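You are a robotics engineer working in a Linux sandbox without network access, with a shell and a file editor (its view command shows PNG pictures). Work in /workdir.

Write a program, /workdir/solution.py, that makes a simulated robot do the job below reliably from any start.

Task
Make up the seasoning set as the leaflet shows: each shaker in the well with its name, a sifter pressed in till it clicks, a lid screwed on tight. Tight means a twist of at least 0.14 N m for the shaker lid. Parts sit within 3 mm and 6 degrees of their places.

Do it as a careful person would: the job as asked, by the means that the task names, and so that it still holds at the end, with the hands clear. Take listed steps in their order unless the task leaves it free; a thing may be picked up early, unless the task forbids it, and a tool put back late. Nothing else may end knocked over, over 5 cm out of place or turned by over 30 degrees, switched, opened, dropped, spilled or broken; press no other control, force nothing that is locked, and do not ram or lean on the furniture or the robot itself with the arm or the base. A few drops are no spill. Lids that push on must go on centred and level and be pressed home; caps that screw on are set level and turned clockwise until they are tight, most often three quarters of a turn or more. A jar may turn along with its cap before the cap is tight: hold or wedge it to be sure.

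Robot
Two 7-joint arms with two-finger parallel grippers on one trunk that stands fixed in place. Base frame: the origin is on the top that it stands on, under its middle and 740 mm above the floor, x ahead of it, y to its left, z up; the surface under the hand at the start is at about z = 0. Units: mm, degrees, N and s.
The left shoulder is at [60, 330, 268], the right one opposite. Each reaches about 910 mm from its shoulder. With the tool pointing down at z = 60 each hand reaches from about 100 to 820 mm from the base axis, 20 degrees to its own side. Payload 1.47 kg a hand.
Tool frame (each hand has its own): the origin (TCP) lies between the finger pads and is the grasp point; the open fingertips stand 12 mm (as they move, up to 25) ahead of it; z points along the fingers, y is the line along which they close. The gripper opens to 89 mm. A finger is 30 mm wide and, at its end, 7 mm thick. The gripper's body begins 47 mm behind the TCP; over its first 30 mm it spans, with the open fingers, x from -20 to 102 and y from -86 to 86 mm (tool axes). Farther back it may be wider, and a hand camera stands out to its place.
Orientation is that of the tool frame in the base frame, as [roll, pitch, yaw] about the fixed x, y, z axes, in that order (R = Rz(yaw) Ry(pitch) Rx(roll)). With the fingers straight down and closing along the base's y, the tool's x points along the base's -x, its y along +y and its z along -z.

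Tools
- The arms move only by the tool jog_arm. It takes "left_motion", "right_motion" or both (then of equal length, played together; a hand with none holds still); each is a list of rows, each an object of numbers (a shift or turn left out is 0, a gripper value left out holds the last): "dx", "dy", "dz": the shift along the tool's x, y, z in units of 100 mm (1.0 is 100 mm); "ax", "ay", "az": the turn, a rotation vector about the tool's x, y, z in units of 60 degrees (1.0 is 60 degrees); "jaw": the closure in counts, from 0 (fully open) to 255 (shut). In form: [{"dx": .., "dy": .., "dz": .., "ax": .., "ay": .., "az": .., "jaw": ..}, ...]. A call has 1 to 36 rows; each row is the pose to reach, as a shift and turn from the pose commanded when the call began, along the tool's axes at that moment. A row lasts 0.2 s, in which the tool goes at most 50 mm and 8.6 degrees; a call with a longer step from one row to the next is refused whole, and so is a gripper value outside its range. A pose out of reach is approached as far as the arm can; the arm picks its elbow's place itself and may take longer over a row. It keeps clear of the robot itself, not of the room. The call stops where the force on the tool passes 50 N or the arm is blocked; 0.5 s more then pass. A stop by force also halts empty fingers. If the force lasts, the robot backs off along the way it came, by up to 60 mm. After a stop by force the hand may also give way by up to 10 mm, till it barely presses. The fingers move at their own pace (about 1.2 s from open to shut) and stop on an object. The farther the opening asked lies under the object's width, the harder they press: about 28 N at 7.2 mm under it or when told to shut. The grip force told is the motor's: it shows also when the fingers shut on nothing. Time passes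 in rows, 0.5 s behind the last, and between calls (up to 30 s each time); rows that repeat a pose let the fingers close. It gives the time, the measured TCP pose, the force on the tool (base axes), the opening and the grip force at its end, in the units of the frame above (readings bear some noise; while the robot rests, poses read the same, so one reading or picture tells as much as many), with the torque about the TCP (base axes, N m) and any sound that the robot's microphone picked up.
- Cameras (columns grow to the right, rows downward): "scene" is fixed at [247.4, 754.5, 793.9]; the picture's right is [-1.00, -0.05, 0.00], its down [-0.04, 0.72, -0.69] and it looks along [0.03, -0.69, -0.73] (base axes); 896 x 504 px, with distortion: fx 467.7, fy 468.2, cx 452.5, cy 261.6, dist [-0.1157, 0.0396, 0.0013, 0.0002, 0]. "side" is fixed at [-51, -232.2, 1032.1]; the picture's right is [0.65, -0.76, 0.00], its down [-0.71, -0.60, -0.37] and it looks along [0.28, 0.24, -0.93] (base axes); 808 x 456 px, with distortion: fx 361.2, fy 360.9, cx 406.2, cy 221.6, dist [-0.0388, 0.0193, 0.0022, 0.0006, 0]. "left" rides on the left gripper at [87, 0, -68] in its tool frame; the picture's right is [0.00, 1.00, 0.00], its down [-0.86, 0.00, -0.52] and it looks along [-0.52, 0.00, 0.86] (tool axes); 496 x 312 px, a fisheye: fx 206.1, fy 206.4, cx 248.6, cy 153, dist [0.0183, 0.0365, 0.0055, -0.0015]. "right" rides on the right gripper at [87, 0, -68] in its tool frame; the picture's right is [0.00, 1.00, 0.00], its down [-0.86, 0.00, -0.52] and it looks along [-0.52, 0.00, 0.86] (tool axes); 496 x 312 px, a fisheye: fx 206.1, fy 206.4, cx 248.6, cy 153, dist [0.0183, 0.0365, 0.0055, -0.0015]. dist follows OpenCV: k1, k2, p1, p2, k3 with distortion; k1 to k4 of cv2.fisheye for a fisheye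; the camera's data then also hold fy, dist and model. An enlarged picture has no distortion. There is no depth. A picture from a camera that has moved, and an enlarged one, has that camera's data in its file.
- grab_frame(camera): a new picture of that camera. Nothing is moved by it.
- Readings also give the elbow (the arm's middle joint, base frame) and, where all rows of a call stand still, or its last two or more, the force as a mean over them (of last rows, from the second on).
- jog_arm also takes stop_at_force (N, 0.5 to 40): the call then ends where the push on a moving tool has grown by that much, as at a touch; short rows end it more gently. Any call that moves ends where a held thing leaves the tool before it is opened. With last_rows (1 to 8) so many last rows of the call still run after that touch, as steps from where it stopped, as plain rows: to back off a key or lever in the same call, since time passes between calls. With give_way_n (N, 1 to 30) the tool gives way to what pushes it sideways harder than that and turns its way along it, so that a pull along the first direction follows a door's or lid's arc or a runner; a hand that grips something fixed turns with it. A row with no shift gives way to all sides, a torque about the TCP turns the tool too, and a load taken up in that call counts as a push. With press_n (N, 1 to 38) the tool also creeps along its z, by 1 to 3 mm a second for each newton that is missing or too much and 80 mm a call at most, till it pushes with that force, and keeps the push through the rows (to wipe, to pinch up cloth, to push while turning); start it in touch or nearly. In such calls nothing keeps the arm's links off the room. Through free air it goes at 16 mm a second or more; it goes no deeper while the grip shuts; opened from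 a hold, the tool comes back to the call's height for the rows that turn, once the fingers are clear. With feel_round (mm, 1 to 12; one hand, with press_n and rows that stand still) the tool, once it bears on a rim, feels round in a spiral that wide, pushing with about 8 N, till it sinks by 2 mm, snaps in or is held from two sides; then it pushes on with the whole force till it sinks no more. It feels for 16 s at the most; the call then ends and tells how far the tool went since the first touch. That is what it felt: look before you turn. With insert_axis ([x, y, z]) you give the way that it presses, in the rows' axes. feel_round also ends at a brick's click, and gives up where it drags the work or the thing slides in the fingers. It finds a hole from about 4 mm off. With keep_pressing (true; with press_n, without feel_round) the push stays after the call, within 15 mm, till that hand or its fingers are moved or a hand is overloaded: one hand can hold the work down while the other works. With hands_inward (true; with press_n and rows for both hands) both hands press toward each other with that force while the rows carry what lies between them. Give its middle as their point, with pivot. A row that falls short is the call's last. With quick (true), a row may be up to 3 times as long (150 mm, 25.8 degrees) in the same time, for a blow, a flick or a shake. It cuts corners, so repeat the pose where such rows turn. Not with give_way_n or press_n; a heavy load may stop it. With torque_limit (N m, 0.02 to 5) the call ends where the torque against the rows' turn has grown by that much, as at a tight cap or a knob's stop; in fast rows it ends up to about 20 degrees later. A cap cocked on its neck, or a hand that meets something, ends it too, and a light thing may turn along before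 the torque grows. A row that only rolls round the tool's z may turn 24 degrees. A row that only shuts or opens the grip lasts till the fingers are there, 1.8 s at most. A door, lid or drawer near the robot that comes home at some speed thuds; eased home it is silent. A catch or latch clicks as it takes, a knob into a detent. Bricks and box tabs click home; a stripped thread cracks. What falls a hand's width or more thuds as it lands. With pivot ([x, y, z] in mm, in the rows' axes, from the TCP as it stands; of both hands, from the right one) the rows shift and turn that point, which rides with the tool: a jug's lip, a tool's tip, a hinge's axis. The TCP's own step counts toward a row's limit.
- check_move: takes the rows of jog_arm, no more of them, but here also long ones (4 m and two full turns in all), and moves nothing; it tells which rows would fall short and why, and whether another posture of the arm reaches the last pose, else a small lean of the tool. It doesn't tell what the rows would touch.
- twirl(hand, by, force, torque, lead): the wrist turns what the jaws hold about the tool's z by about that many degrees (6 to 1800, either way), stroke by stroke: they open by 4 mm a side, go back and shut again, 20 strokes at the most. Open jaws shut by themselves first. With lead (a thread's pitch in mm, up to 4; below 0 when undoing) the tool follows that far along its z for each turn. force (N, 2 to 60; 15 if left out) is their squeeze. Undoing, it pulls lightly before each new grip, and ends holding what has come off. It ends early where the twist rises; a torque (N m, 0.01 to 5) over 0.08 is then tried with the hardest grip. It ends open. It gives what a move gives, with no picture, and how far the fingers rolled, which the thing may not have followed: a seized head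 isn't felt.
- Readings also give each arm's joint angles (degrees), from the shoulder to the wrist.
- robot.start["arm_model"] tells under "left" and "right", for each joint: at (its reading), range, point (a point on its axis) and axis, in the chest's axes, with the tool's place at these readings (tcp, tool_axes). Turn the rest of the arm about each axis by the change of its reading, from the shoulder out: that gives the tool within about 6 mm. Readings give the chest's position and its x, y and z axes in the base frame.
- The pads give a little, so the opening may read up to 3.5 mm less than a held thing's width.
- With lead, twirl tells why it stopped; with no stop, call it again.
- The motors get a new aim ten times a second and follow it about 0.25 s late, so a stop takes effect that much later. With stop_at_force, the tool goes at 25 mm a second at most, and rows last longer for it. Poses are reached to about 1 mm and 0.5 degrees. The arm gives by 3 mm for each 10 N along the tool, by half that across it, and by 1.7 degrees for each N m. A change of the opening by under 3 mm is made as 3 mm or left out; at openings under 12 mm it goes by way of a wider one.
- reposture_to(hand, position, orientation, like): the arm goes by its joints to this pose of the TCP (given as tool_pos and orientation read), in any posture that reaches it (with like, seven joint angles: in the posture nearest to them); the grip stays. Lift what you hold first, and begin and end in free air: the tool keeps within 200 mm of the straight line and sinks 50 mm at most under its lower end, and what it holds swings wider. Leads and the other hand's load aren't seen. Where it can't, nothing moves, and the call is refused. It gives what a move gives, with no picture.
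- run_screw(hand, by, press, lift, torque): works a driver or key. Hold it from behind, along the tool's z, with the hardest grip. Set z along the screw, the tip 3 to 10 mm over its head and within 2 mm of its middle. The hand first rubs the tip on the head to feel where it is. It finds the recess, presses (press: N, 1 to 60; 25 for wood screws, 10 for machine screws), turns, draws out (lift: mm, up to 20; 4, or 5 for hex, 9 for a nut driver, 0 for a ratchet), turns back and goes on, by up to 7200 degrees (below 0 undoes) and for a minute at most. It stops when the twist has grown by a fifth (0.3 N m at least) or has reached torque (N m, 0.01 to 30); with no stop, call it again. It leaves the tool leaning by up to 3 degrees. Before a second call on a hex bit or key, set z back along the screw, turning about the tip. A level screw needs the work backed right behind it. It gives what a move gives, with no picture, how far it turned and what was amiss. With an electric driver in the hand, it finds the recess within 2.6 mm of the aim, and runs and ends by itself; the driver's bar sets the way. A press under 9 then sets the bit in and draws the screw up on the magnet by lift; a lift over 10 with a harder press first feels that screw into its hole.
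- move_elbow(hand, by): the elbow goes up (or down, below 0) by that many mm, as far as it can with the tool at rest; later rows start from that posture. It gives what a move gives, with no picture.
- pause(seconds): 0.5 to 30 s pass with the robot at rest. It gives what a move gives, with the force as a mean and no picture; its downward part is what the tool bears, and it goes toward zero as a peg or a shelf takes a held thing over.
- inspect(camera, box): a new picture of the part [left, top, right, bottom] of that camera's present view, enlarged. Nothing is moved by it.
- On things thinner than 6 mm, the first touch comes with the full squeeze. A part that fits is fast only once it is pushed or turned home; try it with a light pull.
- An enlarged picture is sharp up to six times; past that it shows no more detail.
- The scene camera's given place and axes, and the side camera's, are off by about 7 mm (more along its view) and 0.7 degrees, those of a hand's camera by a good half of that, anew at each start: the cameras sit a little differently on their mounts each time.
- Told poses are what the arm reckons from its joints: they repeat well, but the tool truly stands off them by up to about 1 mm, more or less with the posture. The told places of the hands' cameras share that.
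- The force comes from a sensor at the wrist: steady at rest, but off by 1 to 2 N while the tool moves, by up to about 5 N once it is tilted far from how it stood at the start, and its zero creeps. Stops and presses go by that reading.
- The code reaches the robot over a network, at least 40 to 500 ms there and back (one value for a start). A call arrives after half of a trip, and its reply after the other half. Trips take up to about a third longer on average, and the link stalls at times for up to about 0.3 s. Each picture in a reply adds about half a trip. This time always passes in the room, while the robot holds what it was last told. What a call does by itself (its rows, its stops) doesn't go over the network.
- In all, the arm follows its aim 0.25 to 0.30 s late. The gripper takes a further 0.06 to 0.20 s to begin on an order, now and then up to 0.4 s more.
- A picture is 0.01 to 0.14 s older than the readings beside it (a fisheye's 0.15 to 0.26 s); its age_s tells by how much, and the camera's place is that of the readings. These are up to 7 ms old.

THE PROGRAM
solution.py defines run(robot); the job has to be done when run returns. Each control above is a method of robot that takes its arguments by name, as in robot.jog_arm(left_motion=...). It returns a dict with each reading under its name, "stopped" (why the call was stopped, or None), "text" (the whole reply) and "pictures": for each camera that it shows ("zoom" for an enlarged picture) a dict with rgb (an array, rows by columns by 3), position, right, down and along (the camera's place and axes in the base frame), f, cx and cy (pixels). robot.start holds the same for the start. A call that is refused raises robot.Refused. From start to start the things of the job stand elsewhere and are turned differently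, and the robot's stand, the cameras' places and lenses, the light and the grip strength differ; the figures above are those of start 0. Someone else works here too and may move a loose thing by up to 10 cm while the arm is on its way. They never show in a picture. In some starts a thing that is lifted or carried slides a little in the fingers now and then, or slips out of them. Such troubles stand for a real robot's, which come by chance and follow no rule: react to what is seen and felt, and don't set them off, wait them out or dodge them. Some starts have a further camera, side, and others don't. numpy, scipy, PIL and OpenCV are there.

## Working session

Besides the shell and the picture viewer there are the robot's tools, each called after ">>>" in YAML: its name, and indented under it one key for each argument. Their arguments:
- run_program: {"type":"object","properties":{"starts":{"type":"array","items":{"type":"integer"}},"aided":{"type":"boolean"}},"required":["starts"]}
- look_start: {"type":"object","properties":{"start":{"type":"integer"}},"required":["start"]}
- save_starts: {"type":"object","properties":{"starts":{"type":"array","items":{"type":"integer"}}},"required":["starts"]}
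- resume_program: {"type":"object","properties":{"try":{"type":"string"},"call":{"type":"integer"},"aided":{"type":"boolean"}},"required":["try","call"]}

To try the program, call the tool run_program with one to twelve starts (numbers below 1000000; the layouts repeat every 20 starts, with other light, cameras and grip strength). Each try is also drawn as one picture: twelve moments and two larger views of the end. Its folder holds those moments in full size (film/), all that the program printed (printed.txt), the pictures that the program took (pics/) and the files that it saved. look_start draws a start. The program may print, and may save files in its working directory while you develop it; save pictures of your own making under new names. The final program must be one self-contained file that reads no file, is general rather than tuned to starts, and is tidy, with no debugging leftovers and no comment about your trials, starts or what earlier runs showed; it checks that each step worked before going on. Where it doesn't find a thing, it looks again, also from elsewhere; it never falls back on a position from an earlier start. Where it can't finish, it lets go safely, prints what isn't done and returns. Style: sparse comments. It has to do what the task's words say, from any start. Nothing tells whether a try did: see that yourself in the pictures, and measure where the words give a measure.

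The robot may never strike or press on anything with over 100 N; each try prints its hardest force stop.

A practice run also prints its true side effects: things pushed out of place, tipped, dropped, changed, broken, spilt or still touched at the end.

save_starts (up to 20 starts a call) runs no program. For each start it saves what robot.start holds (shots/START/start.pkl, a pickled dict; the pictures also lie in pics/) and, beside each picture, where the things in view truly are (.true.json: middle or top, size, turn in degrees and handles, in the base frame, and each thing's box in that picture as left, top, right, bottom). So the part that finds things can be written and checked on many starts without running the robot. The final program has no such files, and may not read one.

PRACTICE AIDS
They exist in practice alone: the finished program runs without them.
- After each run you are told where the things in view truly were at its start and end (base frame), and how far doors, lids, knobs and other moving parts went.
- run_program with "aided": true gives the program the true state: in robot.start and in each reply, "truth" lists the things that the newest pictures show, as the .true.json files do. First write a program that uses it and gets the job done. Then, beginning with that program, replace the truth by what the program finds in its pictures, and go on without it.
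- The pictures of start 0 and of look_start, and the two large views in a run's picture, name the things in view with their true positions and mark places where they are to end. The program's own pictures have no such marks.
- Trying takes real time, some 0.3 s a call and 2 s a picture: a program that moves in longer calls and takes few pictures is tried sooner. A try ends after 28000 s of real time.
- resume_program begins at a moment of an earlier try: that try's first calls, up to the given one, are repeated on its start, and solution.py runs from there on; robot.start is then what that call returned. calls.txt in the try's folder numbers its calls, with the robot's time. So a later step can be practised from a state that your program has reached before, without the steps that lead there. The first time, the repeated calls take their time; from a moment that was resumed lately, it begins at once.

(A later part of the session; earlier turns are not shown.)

>>> run_program:
  starts: [356,357,358,359,360,361,362,363,364,365,366,367]

```text
start 356: the program ran to its end; ended at 1178 s after 712 calls; force stops 0; side effects: none; picture: runs/044_start356/film.png
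truly, at the start (base frame, mm): seasoning block middle [314.0, 195.0, 15.0], turned -88.0 degrees; garlic shaker middle [410.0, 399.0, 46.0], turned -35.0 degrees; paprika shaker middle [254.0, 547.0, 46.0], turned -57.0 degrees; basil shaker middle [339.0, 449.0, 46.0], turned -114.0 degrees; pepper shaker middle [274.0, 434.0, 46.0], turned -94.0 degrees; sifter middle [253.0, -43.0, 16.0], turned 90.0 degrees; sifter middle [253.0, -115.0, 16.0], turned 90.0 degrees; sifter middle [391.0, -172.0, 16.0], turned -173.0 degrees; sifter middle [325.0, -115.0, 16.0], turned 90.0 degrees; shaker lid middle [205.0, -194.0, 17.0], turned -177.0 degrees; shaker lid middle [281.0, -171.0, 20.0], turned 14.0 degrees; shaker lid middle [390.0, -16.0, 20.0], turned 24.0 degrees; shaker lid middle [322.0, -31.0, 20.0], turned 87.0 degrees; lid board middle [325.0, -115.0, 5.0], turned -90.0 degrees; seasoning set leaflet middle [574.0, 272.0, 133.0], turned -90.0 degrees; shaker board middle [320.0, 480.0, 5.0], turned -90.0 degrees
truly, at the end (base frame, mm): seasoning block middle [314.0, 195.0, 15.0], turned -88.0 degrees; garlic shaker middle [322.0, 307.0, 46.0], turned -177.0 degrees; paprika shaker middle [324.0, 232.0, 46.0], turned -177.0 degrees; basil shaker middle [327.0, 157.0, 46.0], turned -89.0 degrees; pepper shaker middle [330.0, 82.0, 46.0], turned -88.0 degrees; sifter middle [322.0, 307.0, 81.0], turned -131.0 degrees; sifter middle [324.0, 232.0, 81.0], turned 138.0 degrees; sifter middle [330.0, 82.0, 81.0], turned -132.0 degrees; sifter middle [327.0, 157.0, 81.0], turned 45.0 degrees; shaker lid middle [330.0, 82.0, 80.0], turned 40.0 degrees; shaker lid middle [327.0, 157.0, 80.0], turned -171.0 degrees; shaker lid middle [324.0, 232.0, 80.0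], turned -160.0 degrees; shaker lid middle [322.0, 307.0, 80.0], turned 40.0 degrees; shaker board middle [320.0, 480.0, 5.0], turned -90.0 degrees; basil plant middle [625.0, -411.0, 125.0], turned -90.0 degrees; lid board middle [325.0, -115.0, 5.0], turned -90.0 degrees
the garlic did not go in
the paprika has slipped out of the fingers
the sifter did not go in

start 357: the program ran to its end; ended at 1387 s after 774 calls; force stops 0; side effects: none; picture: runs/044_start357/film.png
truly, at the start (base frame, mm): seasoning block middle [255.0, 190.0, 15.0], turned -90.0 degrees; garlic shaker middle [394.0, 487.0, 37.0], turned 79.0 degrees; paprika shaker middle [218.0, 475.0, 46.0], turned 71.0 degrees; basil shaker middle [345.0, 337.0, 21.0], turned -175.0 degrees; pepper shaker middle [221.0, 400.0, 46.0], turned -18.0 degrees; sifter middle [203.0, -43.0, 16.0], turned 90.0 degrees; sifter middle [112.0, -189.0, 6.0], turned 166.0 degrees; sifter middle [282.0, -8.0, 16.0], turned -50.0 degrees; sifter middle [254.0, -140.0, 16.0], turned -74.0 degrees; shaker lid middle [187.0, -177.0, 20.0], turned 147.0 degrees; shaker lid middle [311.0, -197.0, 20.0], turned 89.0 degrees; shaker lid middle [373.0, -44.0, 20.0], turned -35.0 degrees; shaker lid middle [376.0, -143.0, 20.0], turned 106.0 degrees; seasoning set leaflet middle [511.0, 276.0, 133.0], turned -89.0 degrees; lid board middle [275.0, -115.0, 5.0], turned -90.0 degrees; shaker board middle [258.0, 479.0, 5.0], turned -83.0 degrees
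truly, at the end (base frame, mm): seasoning block middle [255.0, 190.0, 15.0], turned -90.0 degrees; garlic shaker middle [267.0, 303.0, 46.0], turned 179.0 degrees; paprika shaker middle [267.0, 228.0, 46.0], turned -179.0 degrees; basil shaker middle [267.0, 152.0, 46.0], turned -1.0 degrees; pepper shaker middle [267.0, 78.0, 46.0], turned 92.0 degrees; sifter middle [267.0, 228.0, 81.0], turned 46.0 degrees; sifter middle [267.0, 78.0, 81.0], turned 167.0 degrees; sifter middle [267.0, 303.0, 81.0], turned -151.0 degrees; sifter middle [267.0, 152.0, 81.0], turned -46.0 degrees; shaker lid middle [267.0, 152.0, 80.0], turned 10.0 degrees; shaker lid middle [267.0, 78.0, 80.0], turned -163.0 degrees; shaker lid middle [267.0, 303.0, 80.0], turned 54.0 degrees; shaker lid middle [267.0, 228.0, 80.0], turned -102.0 degrees; basil plant middle [575.0, -411.0, 125.0], turned -90.0 degrees; shaker board middle [258.0, 479.0, 5.0], turned -83.0 degrees; lid board middle [275.0, -115.0, 5.0], turned -90.0 degrees
the pepper did not go in
the sifter has slipped out of the fingers
the fingers did not get round the sifter
the sifter is not where it was thought to be

start 358: the program ran to its end; ended at 1059 s after 636 calls; force stops 0; side effects: none; picture: runs/044_start358/film.png
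truly, at the start (base frame, mm): seasoning block middle [305.0, 90.0, 15.0], turned -90.0 degrees; garlic shaker middle [349.0, 449.0, 46.0], turned 74.0 degrees; paprika shaker middle [255.0, 461.0, 46.0], turned -89.0 degrees; basil shaker middle [375.0, 304.0, 46.0], turned 30.0 degrees; pepper shaker middle [287.0, 300.0, 46.0], turned 123.0 degrees; sifter middle [253.0, -143.0, 16.0], turned 90.0 degrees; sifter middle [179.0, -295.0, 6.0], turned -90.0 degrees; sifter middle [332.0, -114.0, 16.0], turned -177.0 degrees; sifter middle [342.0, -210.0, 16.0], turned 165.0 degrees; shaker lid middle [253.0, -287.0, 20.0], turned 90.0 degrees; shaker lid middle [357.0, -303.0, 20.0], turned -9.0 degrees; shaker lid middle [395.0, -109.0, 20.0], turned -23.0 degrees; shaker lid middle [397.0, -215.0, 20.0], turned 90.0 degrees; lid board middle [325.0, -215.0, 5.0], turned -90.0 degrees; seasoning set leaflet middle [575.0, 171.0, 133.0], turned -78.0 degrees; basil plant middle [625.0, -511.0, 125.0], turned -90.0 degrees
truly, at the end (base frame, mm): seasoning block middle [305.0, 90.0, 15.0], turned -90.0 degrees; garlic shaker middle [317.0, 202.0, 46.0], turned 90.0 degrees; paprika shaker middle [317.0, 128.0, 46.0], turned 179.0 degrees; basil shaker middle [317.0, 53.0, 46.0], turned 0.0 degrees; pepper shaker middle [317.0, -22.0, 46.0], turned -90.0 degrees; sifter middle [317.0, 202.0, 81.0], turned 60.0 degrees; sifter middle [317.0, -22.0, 81.0], turned 165.0 degrees; sifter middle [317.0, 53.0, 81.0], turned -149.0 degrees; sifter middle [317.0, 128.0, 81.0], turned 149.0 degrees; shaker lid middle [317.0, -22.0, 80.0], turned -121.0 degrees; shaker lid middle [317.0, 53.0, 80.0], turned 28.0 degrees; shaker lid middle [317.0, 202.0, 80.0], turned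 -23.0 degrees; shaker lid middle [317.0, 128.0, 80.0], turned 55.0 degrees; lid board middle [325.0, -215.0, 5.0], turned -90.0 degrees; shaker board middle [320.0, 380.0, 5.0], turned -90.0 degrees; basil plant middle [625.0, -511.0, 125.0], turned -90.0 degrees
the sifter did not go in

start 359: the program ran to its end; ended at 1365 s after 853 calls; force stops 0; side effects: none; picture: runs/044_start359/film.png
truly, at the start (base frame, mm): seasoning block middle [202.0, 204.0, 15.0], turned -101.0 degrees; garlic shaker middle [357.0, 506.0, 21.0], turned 162.0 degrees; paprika shaker middle [227.0, 555.0, 46.0], turned -102.0 degrees; basil shaker middle [262.0, 456.0, 46.0], turned -88.0 degrees; pepper shaker middle [167.0, 501.0, 46.0], turned 94.0 degrees; sifter middle [153.0, -43.0, 16.0], turned 90.0 degrees; sifter middle [153.0, -115.0, 16.0], turned 90.0 degrees; sifter middle [266.0, 1.0, 12.0], turned -147.0 degrees; sifter middle [242.0, -89.0, 16.0], turned 59.0 degrees; shaker lid middle [75.0, -215.0, 10.0], turned -138.0 degrees; shaker lid middle [185.0, -194.0, 20.0], turned 103.0 degrees; shaker lid middle [314.0, -107.0, 20.0], turned -155.0 degrees; shaker lid middle [333.0, -190.0, 20.0], turned -1.0 degrees; seasoning set leaflet middle [482.0, 213.0, 133.0], turned -89.0 degrees; lid board middle [225.0, -115.0, 5.0], turned -90.0 degrees; shaker board middle [220.0, 480.0, 5.0], turned -90.0 degrees
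truly, at the end (base frame, mm): seasoning block middle [202.0, 204.0, 15.0], turned -101.0 degrees; garlic shaker middle [235.0, 312.0, 46.0], turned -9.0 degrees; paprika shaker middle [221.0, 238.0, 46.0], turned 80.0 degrees; basil shaker middle [207.0, 165.0, 46.0], turned -11.0 degrees; pepper shaker middle [192.0, 91.0, 46.0], turned 78.0 degrees; sifter middle [221.0, 238.0, 81.0], turned -85.0 degrees; sifter middle [207.0, 165.0, 81.0], turned -10.0 degrees; sifter middle [192.0, 91.0, 81.0], turned 93.0 degrees; sifter middle [235.0, 312.0, 81.0], turned 21.0 degrees; shaker lid middle [192.0, 91.0, 80.0], turned 11.0 degrees; shaker lid middle [207.0, 165.0, 80.0], turned -8.0 degrees; shaker lid middle [235.0, 312.0, 80.0], turned 27.0 degrees; shaker lid middle [221.0, 238.0, 80.0], turned 41.0 degrees; basil plant middle [525.0, -411.0, 125.0], turned -90.0 degrees; shaker board middle [220.0, 480.0, 5.0], turned -90.0 degrees; lid board middle [225.0, -115.0, 5.0], turned -90.0 degrees
the sifter has slipped out of the fingers

start 360: the program ran to its end; ended at 1450 s after 864 calls; force stops 0; side effects: none; picture: runs/044_start360/film.png
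truly, at the start (base frame, mm): seasoning block middle [307.0, 78.0, 15.0], turned -95.0 degrees; garlic shaker middle [321.0, 443.0, 46.0], turned -81.0 degrees; paprika shaker middle [258.0, 425.0, 46.0], turned 78.0 degrees; basil shaker middle [447.0, 426.0, 21.0], turned 38.0 degrees; pepper shaker middle [262.0, 288.0, 46.0], turned 1.0 degrees; sifter middle [253.0, -143.0, 16.0], turned 90.0 degrees; sifter middle [126.0, -240.0, 6.0], turned 17.0 degrees; sifter middle [353.0, -119.0, 16.0], turned 60.0 degrees; sifter middle [313.0, -207.0, 16.0], turned 110.0 degrees; shaker lid middle [220.0, -321.0, 16.0], turned -10.0 degrees; shaker lid middle [298.0, -274.0, 20.0], turned 167.0 degrees; shaker lid middle [428.0, -275.0, 20.0], turned 159.0 degrees; shaker lid middle [424.0, -142.0, 20.0], turned -61.0 degrees; seasoning set leaflet middle [562.0, 199.0, 133.0], turned -90.0 degrees; lid board middle [325.0, -215.0, 5.0], turned -90.0 degrees; shaker board middle [310.0, 374.0, 5.0], turned -87.0 degrees
truly, at the end (base frame, mm): seasoning block middle [307.0, 78.0, 15.0], turned -95.0 degrees; garlic shaker middle [330.0, 189.0, 46.0], turned -94.0 degrees; paprika shaker middle [323.0, 114.0, 46.0], turned 175.0 degrees; basil shaker middle [316.0, 39.0, 46.0], turned -96.0 degrees; pepper shaker middle [309.0, -35.0, 46.0], turned 86.0 degrees; sifter middle [323.0, 114.0, 81.0], turned -124.0 degrees; sifter middle [309.0, -35.0, 81.0], turned -4.0 degrees; sifter middle [330.0, 189.0, 81.0], turned 102.0 degrees; sifter middle [316.0, 39.0, 81.0], turned 145.0 degrees; shaker lid middle [309.0, -35.0, 80.0], turned 15.0 degrees; shaker lid middle [316.0, 39.0, 80.0], turned -65.0 degrees; shaker lid middle [323.0, 114.0, 80.0], turned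 -142.0 degrees; shaker lid middle [330.0, 189.0, 80.0], turned 165.0 degrees; lid board middle [325.0, -215.0, 5.0], turned -90.0 degrees; shaker board middle [310.0, 374.0, 5.0], turned -87.0 degrees; basil plant middle [625.0, -511.0, 125.0], turned -90.0 degrees
the basil has been moved
the shaker is not where it was thought to be
the sifter did not go in
the sifter has slipped out of the fingers
the left arm finds no way to [312.  -9. 137.]
the sifter has slipped out of the fingers

start 361: the program ran to its end; ended at 1148 s after 699 calls; force stops 0; side effects: none; picture: runs/044_start361/film.png
truly, at the start (base frame, mm): seasoning block middle [261.0, 154.0, 15.0], turned -97.0 degrees; garlic shaker middle [341.0, 502.0, 46.0], turned -113.0 degrees; paprika shaker middle [276.0, 481.0, 46.0], turned 95.0 degrees; basil shaker middle [397.0, 396.0, 21.0], turned -76.0 degrees; pepper shaker middle [277.0, 359.0, 46.0], turned 16.0 degrees; sifter middle [203.0, -93.0, 16.0], turned 90.0 degrees; sifter middle [42.0, -217.0, 6.0], turned -22.0 degrees; sifter middle [299.0, -104.0, 16.0], turned 85.0 degrees; sifter middle [275.0, -165.0, 16.0], turned 90.0 degrees; shaker lid middle [207.0, -261.0, 20.0], turned -30.0 degrees; shaker lid middle [304.0, -264.0, 20.0], turned -179.0 degrees; shaker lid middle [377.0, -55.0, 16.0], turned 34.0 degrees; shaker lid middle [372.0, -192.0, 20.0], turned 44.0 degrees; seasoning set leaflet middle [527.0, 160.0, 133.0], turned -90.0 degrees; lid board middle [275.0, -165.0, 5.0], turned -90.0 degrees; shaker board middle [256.0, 433.0, 5.0], turned -87.0 degrees
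truly, at the end (base frame, mm): seasoning block middle [261.0, 154.0, 15.0], turned -97.0 degrees; garlic shaker middle [287.0, 264.0, 46.0], turned -98.0 degrees; paprika shaker middle [278.0, 190.0, 46.0], turned -98.0 degrees; basil shaker middle [269.0, 116.0, 46.0], turned -97.0 degrees; pepper shaker middle [259.0, 41.0, 46.0], turned -98.0 degrees; sifter middle [278.0, 190.0, 81.0], turned -158.0 degrees; sifter middle [259.0, 41.0, 81.0], turned 82.0 degrees; sifter middle [287.0, 264.0, 81.0], turned -24.0 degrees; sifter middle [269.0, 116.0, 81.0], turned -112.0 degrees; shaker lid middle [259.0, 41.0, 80.0], turned 159.0 degrees; shaker lid middle [269.0, 116.0, 80.0], turned 140.0 degrees; shaker lid middle [287.0, 264.0, 80.0], turned -22.0 degrees; shaker lid middle [278.0, 190.0, 80.0], turned -63.0 degrees; basil plant middle [575.0, -461.0, 125.0], turned -90.0 degrees; shaker board middle [256.0, 433.0, 5.0], turned -87.0 degrees; lid board middle [275.0, -165.0, 5.0], turned -90.0 degrees
the left arm finds no way to [ -18. -208.   71.]

start 362: the program ran to its end; ended at 1152 s after 643 calls; force stops 0; side effects: none; picture: runs/044_start362/film.png
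truly, at the start (base frame, mm): seasoning block middle [309.0, 91.0, 15.0], turned -92.0 degrees; garlic shaker middle [374.0, 415.0, 46.0], turned -160.0 degrees; paprika shaker middle [312.0, 413.0, 46.0], turned 12.0 degrees; basil shaker middle [394.0, 328.0, 46.0], turned 31.0 degrees; pepper shaker middle [296.0, 346.0, 46.0], turned -156.0 degrees; sifter middle [180.0, -50.0, 6.0], turned -84.0 degrees; sifter middle [253.0, -215.0, 16.0], turned 90.0 degrees; sifter middle [389.0, -200.0, 16.0], turned -33.0 degrees; sifter middle [317.0, -252.0, 16.0], turned 105.0 degrees; shaker lid middle [238.0, -273.0, 20.0], turned 154.0 degrees; shaker lid middle [321.0, -318.0, 20.0], turned -105.0 degrees; shaker lid middle [398.0, -108.0, 20.0], turned -128.0 degrees; shaker lid middle [406.0, -299.0, 20.0], turned 167.0 degrees; lid board middle [325.0, -215.0, 5.0], turned -90.0 degrees; seasoning set leaflet middle [581.0, 173.0, 133.0], turned -79.0 degrees; shaker board middle [303.0, 376.0, 5.0], turned -82.0 degrees
truly, at the end (base frame, mm): seasoning block middle [310.0, 91.0, 15.0], turned -92.0 degrees; garlic shaker middle [326.0, 203.0, 46.0], turned 179.0 degrees; paprika shaker middle [323.0, 128.0, 46.0], turned 86.0 degrees; basil shaker middle [320.0, 54.0, 46.0], turned -94.0 degrees; pepper shaker middle [317.0, -21.0, 46.0], turned -2.0 degrees; sifter middle [326.0, 203.0, 81.0], turned 44.0 degrees; sifter middle [317.0, -21.0, 81.0], turned -152.0 degrees; sifter middle [323.0, 128.0, 81.0], turned -139.0 degrees; sifter middle [320.0, 54.0, 81.0], turned -20.0 degrees; shaker lid middle [317.0, -21.0, 80.0], turned -24.0 degrees; shaker lid middle [323.0, 128.0, 80.0], turned -105.0 degrees; shaker lid middle [326.0, 203.0, 80.0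], turned 55.0 degrees; shaker lid middle [320.0, 54.0, 80.0], turned -16.0 degrees; lid board middle [325.0, -215.0, 5.0], turned -90.0 degrees; shaker board middle [303.0, 376.0, 5.0], turned -82.0 degrees; basil plant middle [625.0, -511.0, 125.0], turned -90.0 degrees
the paprika has slipped out of the fingers
the lid has slipped out of the fingers

start 363: the program ran to its end; ended at 1324 s after 818 calls; force stops 0; side effects: none; picture: runs/044_start363/film.png
truly, at the start (base frame, mm): seasoning block middle [300.0, 103.0, 15.0], turned -84.0 degrees; garlic shaker middle [366.0, 472.0, 46.0], turned -106.0 degrees; paprika shaker middle [274.0, 426.0, 46.0], turned -98.0 degrees; basil shaker middle [347.0, 311.0, 46.0], turned 79.0 degrees; pepper shaker middle [255.0, 356.0, 46.0], turned 1.0 degrees; sifter middle [255.0, -143.0, 16.0], turned 90.0 degrees; sifter middle [254.0, -215.0, 16.0], turned 90.0 degrees; sifter middle [345.0, -126.0, 16.0], turned 1.0 degrees; sifter middle [366.0, -231.0, 16.0], turned -3.0 degrees; shaker lid middle [193.0, -274.0, 10.0], turned -157.0 degrees; shaker lid middle [326.0, -287.0, 20.0], turned 90.0 degrees; shaker lid middle [401.0, -169.0, 20.0], turned -166.0 degrees; shaker lid middle [408.0, -309.0, 20.0], turned 178.0 degrees; lid board middle [326.0, -215.0, 5.0], turned -90.0 degrees; seasoning set leaflet middle [568.0, 84.0, 133.0], turned -87.0 degrees; basil plant middle [625.0, -511.0, 125.0], turned -90.0 degrees
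truly, at the end (base frame, mm): seasoning block middle [300.0, 103.0, 15.0], turned -84.0 degrees; garlic shaker middle [300.0, 215.0, 46.0], turned -85.0 degrees; paprika shaker middle [308.0, 141.0, 46.0], turned -176.0 degrees; basil shaker middle [316.0, 67.0, 46.0], turned -175.0 degrees; pepper shaker middle [323.0, -8.0, 46.0], turned 5.0 degrees; sifter middle [308.0, 141.0, 81.0], turned -131.0 degrees; sifter middle [323.0, -8.0, 81.0], turned 64.0 degrees; sifter middle [300.0, 215.0, 81.0], turned -176.0 degrees; sifter middle [316.0, 67.0, 81.0], turned 80.0 degrees; shaker lid middle [316.0, 67.0, 80.0], turned -161.0 degrees; shaker lid middle [323.0, -8.0, 80.0], turned 162.0 degrees; shaker lid middle [300.0, 215.0, 80.0], turned 64.0 degrees; shaker lid middle [308.0, 141.0, 80.0], turned -180.0 degrees; lid board middle [326.0, -215.0, 5.0], turned -90.0 degrees; shaker board middle [320.0, 380.0, 5.0], turned -90.0 degrees; basil plant middle [625.0, -511.0, 125.0], turned -90.0 degrees
the paprika did not go in
the fingers did not get round the sifter
the sifter is not where it was thought to be
the left arm finds no way to [282. 262. 136.]
the lid has slipped out of the fingers
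the lid has slipped out of the fingers

start 364: the program ran to its end; ended at 1007 s after 604 calls; force stops 0; side effects: none; picture: runs/044_start364/film.png
truly, at the start (base frame, mm): seasoning block middle [316.0, 106.0, 15.0], turned -99.0 degrees; garlic shaker middle [343.0, 458.0, 46.0], turned -159.0 degrees; paprika shaker middle [285.0, 407.0, 46.0], turned -98.0 degrees; basil shaker middle [369.0, 349.0, 46.0], turned -81.0 degrees; pepper shaker middle [278.0, 340.0, 46.0], turned -88.0 degrees; sifter middle [253.0, -143.0, 16.0], turned 90.0 degrees; sifter middle [253.0, -215.0, 16.0], turned 90.0 degrees; sifter middle [327.0, -110.0, 16.0], turned 94.0 degrees; sifter middle [404.0, -315.0, 16.0], turned -115.0 degrees; shaker lid middle [197.0, -297.0, 15.0], turned 43.0 degrees; shaker lid middle [325.0, -287.0, 20.0], turned 90.0 degrees; shaker lid middle [434.0, -120.0, 18.0], turned 172.0 degrees; shaker lid middle [320.0, -215.0, 20.0], turned -65.0 degrees; seasoning set leaflet middle [574.0, 157.0, 133.0], turned -101.0 degrees; lid board middle [325.0, -215.0, 5.0], turned -90.0 degrees; shaker board middle [319.0, 390.0, 5.0], turned -84.0 degrees
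truly, at the end (base frame, mm): seasoning block middle [316.0, 106.0, 15.0], turned -99.0 degrees; garlic shaker middle [345.0, 216.0, 46.0], turned 172.0 degrees; paprika shaker middle [333.0, 142.0, 46.0], turned -9.0 degrees; basil shaker middle [322.0, 67.0, 46.0], turned 171.0 degrees; pepper shaker middle [310.0, -7.0, 46.0], turned -6.0 degrees; sifter middle [333.0, 142.0, 81.0], turned 22.0 degrees; sifter middle [310.0, -7.0, 81.0], turned 114.0 degrees; sifter middle [345.0, 216.0, 81.0], turned -173.0 degrees; sifter middle [322.0, 67.0, 81.0], turned -84.0 degrees; shaker lid middle [310.0, -7.0, 80.0], turned 27.0 degrees; shaker lid middle [333.0, 142.0, 80.0], turned 128.0 degrees; shaker lid middle [322.0, 67.0, 80.0], turned 50.0 degrees; shaker lid middle [345.0, 216.0, 80.0], turned -137.0 degrees; lid board middle [325.0, -215.0, 5.0], turned -90.0 degrees; shaker board middle [319.0, 390.0, 5.0], turned -84.0 degrees; basil plant middle [625.0, -511.0, 125.0], turned -90.0 degrees

start 365: the program ran to its end; ended at 993 s after 622 calls; force stops 0; side effects: none; picture: runs/044_start365/film.png
truly, at the start (base frame, mm): seasoning block middle [323.0, 192.0, 15.0], turned -92.0 degrees; garlic shaker middle [367.0, 576.0, 46.0], turned 110.0 degrees; paprika shaker middle [284.0, 526.0, 46.0], turned 76.0 degrees; basil shaker middle [363.0, 438.0, 46.0], turned -89.0 degrees; pepper shaker middle [294.0, 459.0, 46.0], turned 118.0 degrees; sifter middle [218.0, 73.0, 6.0], turned -38.0 degrees; sifter middle [114.0, -216.0, 6.0], turned -176.0 degrees; sifter middle [427.0, -169.0, 16.0], turned -169.0 degrees; sifter middle [325.0, -33.0, 16.0], turned -71.0 degrees; shaker lid middle [257.0, -156.0, 20.0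], turned -89.0 degrees; shaker lid middle [319.0, -218.0, 20.0], turned 161.0 degrees; shaker lid middle [430.0, 0.0, 16.0], turned 170.0 degrees; shaker lid middle [397.0, -115.0, 20.0], turned 90.0 degrees; seasoning set leaflet middle [567.0, 260.0, 133.0], turned -86.0 degrees; lid board middle [325.0, -115.0, 5.0], turned -90.0 degrees; shaker board middle [319.0, 486.0, 5.0], turned -92.0 degrees
truly, at the end (base frame, mm): seasoning block middle [323.0, 192.0, 15.0], turned -92.0 degrees; garlic shaker middle [339.0, 304.0, 46.0], turned -3.0 degrees; paprika shaker middle [336.0, 230.0, 46.0], turned -1.0 degrees; basil shaker middle [334.0, 155.0, 46.0], turned -92.0 degrees; pepper shaker middle [331.0, 79.0, 46.0], turned -93.0 degrees; sifter middle [336.0, 230.0, 81.0], turned 104.0 degrees; sifter middle [331.0, 79.0, 81.0], turned -109.0 degrees; sifter middle [334.0, 155.0, 81.0], turned 59.0 degrees; sifter middle [339.0, 304.0, 81.0], turned 72.0 degrees; shaker lid middle [334.0, 155.0, 80.0], turned 95.0 degrees; shaker lid middle [331.0, 79.0, 80.0], turned -97.0 degrees; shaker lid middle [336.0, 230.0, 80.0], turned 104.0 degrees; shaker lid middle [339.0, 304.0, 80.0], turned -40.0 degrees; shaker board middle [319.0, 486.0, 5.0], turned -92.0 degrees; basil plant middle [625.0, -411.0, 125.0], turned -90.0 degrees; lid board middle [325.0, -115.0, 5.0], turned -90.0 degrees

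start 366: the program ran to its end; ended at 1211 s after 730 calls; force stops 0; side effects: none; picture: runs/044_start366/film.png
truly, at the start (base frame, mm): seasoning block middle [272.0, 144.0, 15.0], turned -88.0 degrees; garlic shaker middle [290.0, 456.0, 46.0], turned -41.0 degrees; paprika shaker middle [202.0, 472.0, 46.0], turned 25.0 degrees; basil shaker middle [318.0, 351.0, 46.0], turned -140.0 degrees; pepper shaker middle [224.0, 384.0, 46.0], turned -94.0 degrees; sifter middle [203.0, -93.0, 16.0], turned 90.0 degrees; sifter middle [203.0, -165.0, 16.0], turned 90.0 degrees; sifter middle [377.0, -59.0, 16.0], turned -107.0 degrees; sifter middle [363.0, -269.0, 16.0], turned 142.0 degrees; shaker lid middle [109.0, -228.0, 10.0], turned 170.0 degrees; shaker lid middle [269.0, -176.0, 20.0], turned 178.0 degrees; shaker lid middle [230.0, -282.0, 17.0], turned -48.0 degrees; shaker lid middle [313.0, -71.0, 20.0], turned 34.0 degrees; seasoning set leaflet middle [523.0, 128.0, 133.0], turned -88.0 degrees; lid board middle [275.0, -165.0, 5.0], turned -90.0 degrees; shaker board middle [270.0, 430.0, 5.0], turned -90.0 degrees
truly, at the end (base frame, mm): seasoning block middle [272.0, 144.0, 15.0], turned -88.0 degrees; garlic shaker middle [280.0, 256.0, 46.0], turned -179.0 degrees; paprika shaker middle [283.0, 181.0, 46.0], turned -177.0 degrees; basil shaker middle [285.0, 107.0, 46.0], turned 91.0 degrees; pepper shaker middle [288.0, 31.0, 46.0], turned -178.0 degrees; sifter middle [280.0, 256.0, 81.0], turned 45.0 degrees; sifter middle [283.0, 181.0, 81.0], turned 17.0 degrees; sifter middle [288.0, 31.0, 81.0], turned 77.0 degrees; sifter middle [285.0, 107.0, 81.0], turned 151.0 degrees; shaker lid middle [288.0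, 31.0, 80.0], turned 62.0 degrees; shaker lid middle [283.0, 181.0, 80.0], turned -72.0 degrees; shaker lid middle [285.0, 107.0, 80.0], turned -63.0 degrees; shaker lid middle [280.0, 256.0, 80.0], turned -95.0 degrees; basil plant middle [575.0, -461.0, 125.0], turned -90.0 degrees; shaker board middle [270.0, 430.0, 5.0], turned -90.0 degrees; lid board middle [275.0, -165.0, 5.0], turned -90.0 degrees
the fingers did not get round the sifter
the sifter is not where it was thought to be

start 367: the program ran to its end; ended at 1381 s after 771 calls; force stops 0; side effects: none; picture: runs/044_start367/film.png
truly, at the start (base frame, mm): seasoning block middle [270.0, 127.0, 15.0], turned -86.0 degrees; garlic shaker middle [314.0, 575.0, 21.0], turned -166.0 degrees; paprika shaker middle [254.0, 449.0, 46.0], turned 38.0 degrees; basil shaker middle [361.0, 363.0, 46.0], turned -81.0 degrees; pepper shaker middle [269.0, 334.0, 46.0], turned -176.0 degrees; sifter middle [203.0, -93.0, 16.0], turned 90.0 degrees; sifter middle [53.0, -179.0, 6.0], turned 7.0 degrees; sifter middle [275.0, -104.0, 16.0], turned 46.0 degrees; sifter middle [314.0, -179.0, 16.0], turned -80.0 degrees; shaker lid middle [172.0, -271.0, 17.0], turned -163.0 degrees; shaker lid middle [244.0, -282.0, 18.0], turned 40.0 degrees; shaker lid middle [374.0, -132.0, 20.0], turned 108.0 degrees; shaker lid middle [337.0, -282.0, 17.0], turned -95.0 degrees; seasoning set leaflet middle [522.0, 256.0, 133.0], turned -92.0 degrees; lid board middle [275.0, -165.0, 5.0], turned -90.0 degrees; basil plant middle [575.0, -461.0, 125.0], turned -90.0 degrees
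truly, at the end (base frame, mm): seasoning block middle [270.0, 127.0, 15.0], turned -86.0 degrees; garlic shaker middle [274.0, 240.0, 46.0], turned -84.0 degrees; paprika shaker middle [279.0, 165.0, 46.0], turned -176.0 degrees; basil shaker middle [285.0, 91.0, 46.0], turned -176.0 degrees; pepper shaker middle [290.0, 16.0, 46.0], turned -86.0 degrees; sifter middle [279.0, 165.0, 81.0], turned 4.0 degrees; sifter middle [290.0, 16.0, 81.0], turned 46.0 degrees; sifter middle [285.0, 91.0, 81.0], turned -161.0 degrees; sifter middle [274.0, 240.0, 81.0], turned -25.0 degrees; shaker lid middle [290.0, 16.0, 80.0], turned -99.0 degrees; shaker lid middle [285.0, 91.0, 80.0], turned -76.0 degrees; shaker lid middle [274.0, 240.0, 80.0], turned 102.0 degrees; shaker lid middle [279.0, 165.0, 80.0], turned -12.0 degrees; basil plant middle [575.0, -461.0, 125.0], turned -90.0 degrees; shaker board middle [274.0, 424.0, 5.0], turned -86.0 degrees; lid board middle [275.0, -165.0, 5.0], turned -90.0 degrees
the sifter has slipped out of the fingers
the right arm fell short
the sifter has slipped out of the fingers
```

View /workdir/runs/044_start363/film.png

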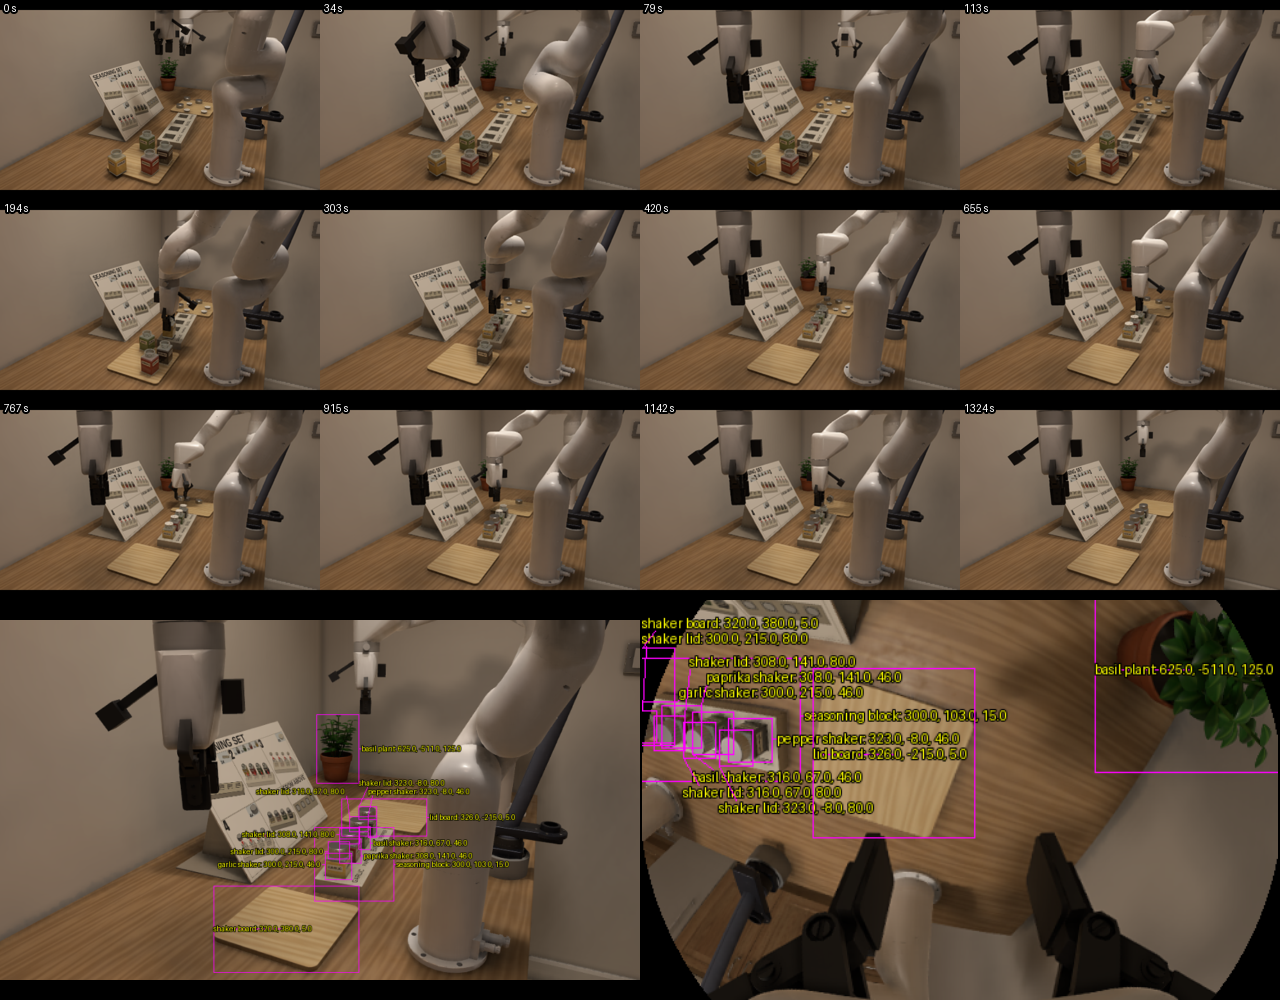

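```bash
cd /workdir; cmp solution.py bak_1200/solution_tidy3.py && echo same; for s in 357 363 366 367; do echo == $s; cat runs/044_start$s/printed.txt; done; ls runs/044_start363
```

```text
same
== 357
the pepper did not go in
the sifter has slipped out of the fingers
the fingers did not get round the sifter
the sifter is not where it was thought to be
== 363
the paprika did not go in
the fingers did not get round the sifter
the sifter is not where it was thought to be
the left arm finds no way to [282. 262. 136.]
the lid has slipped out of the fingers
the lid has slipped out of the fingers
== 366
the fingers did not get round the sifter
the sifter is not where it was thought to be
== 367
the sifter has slipped out of the fingers
the right arm fell short
the sifter has slipped out of the fingers
calls.txt
film
film.png
pics
printed.txt
solution.py
```

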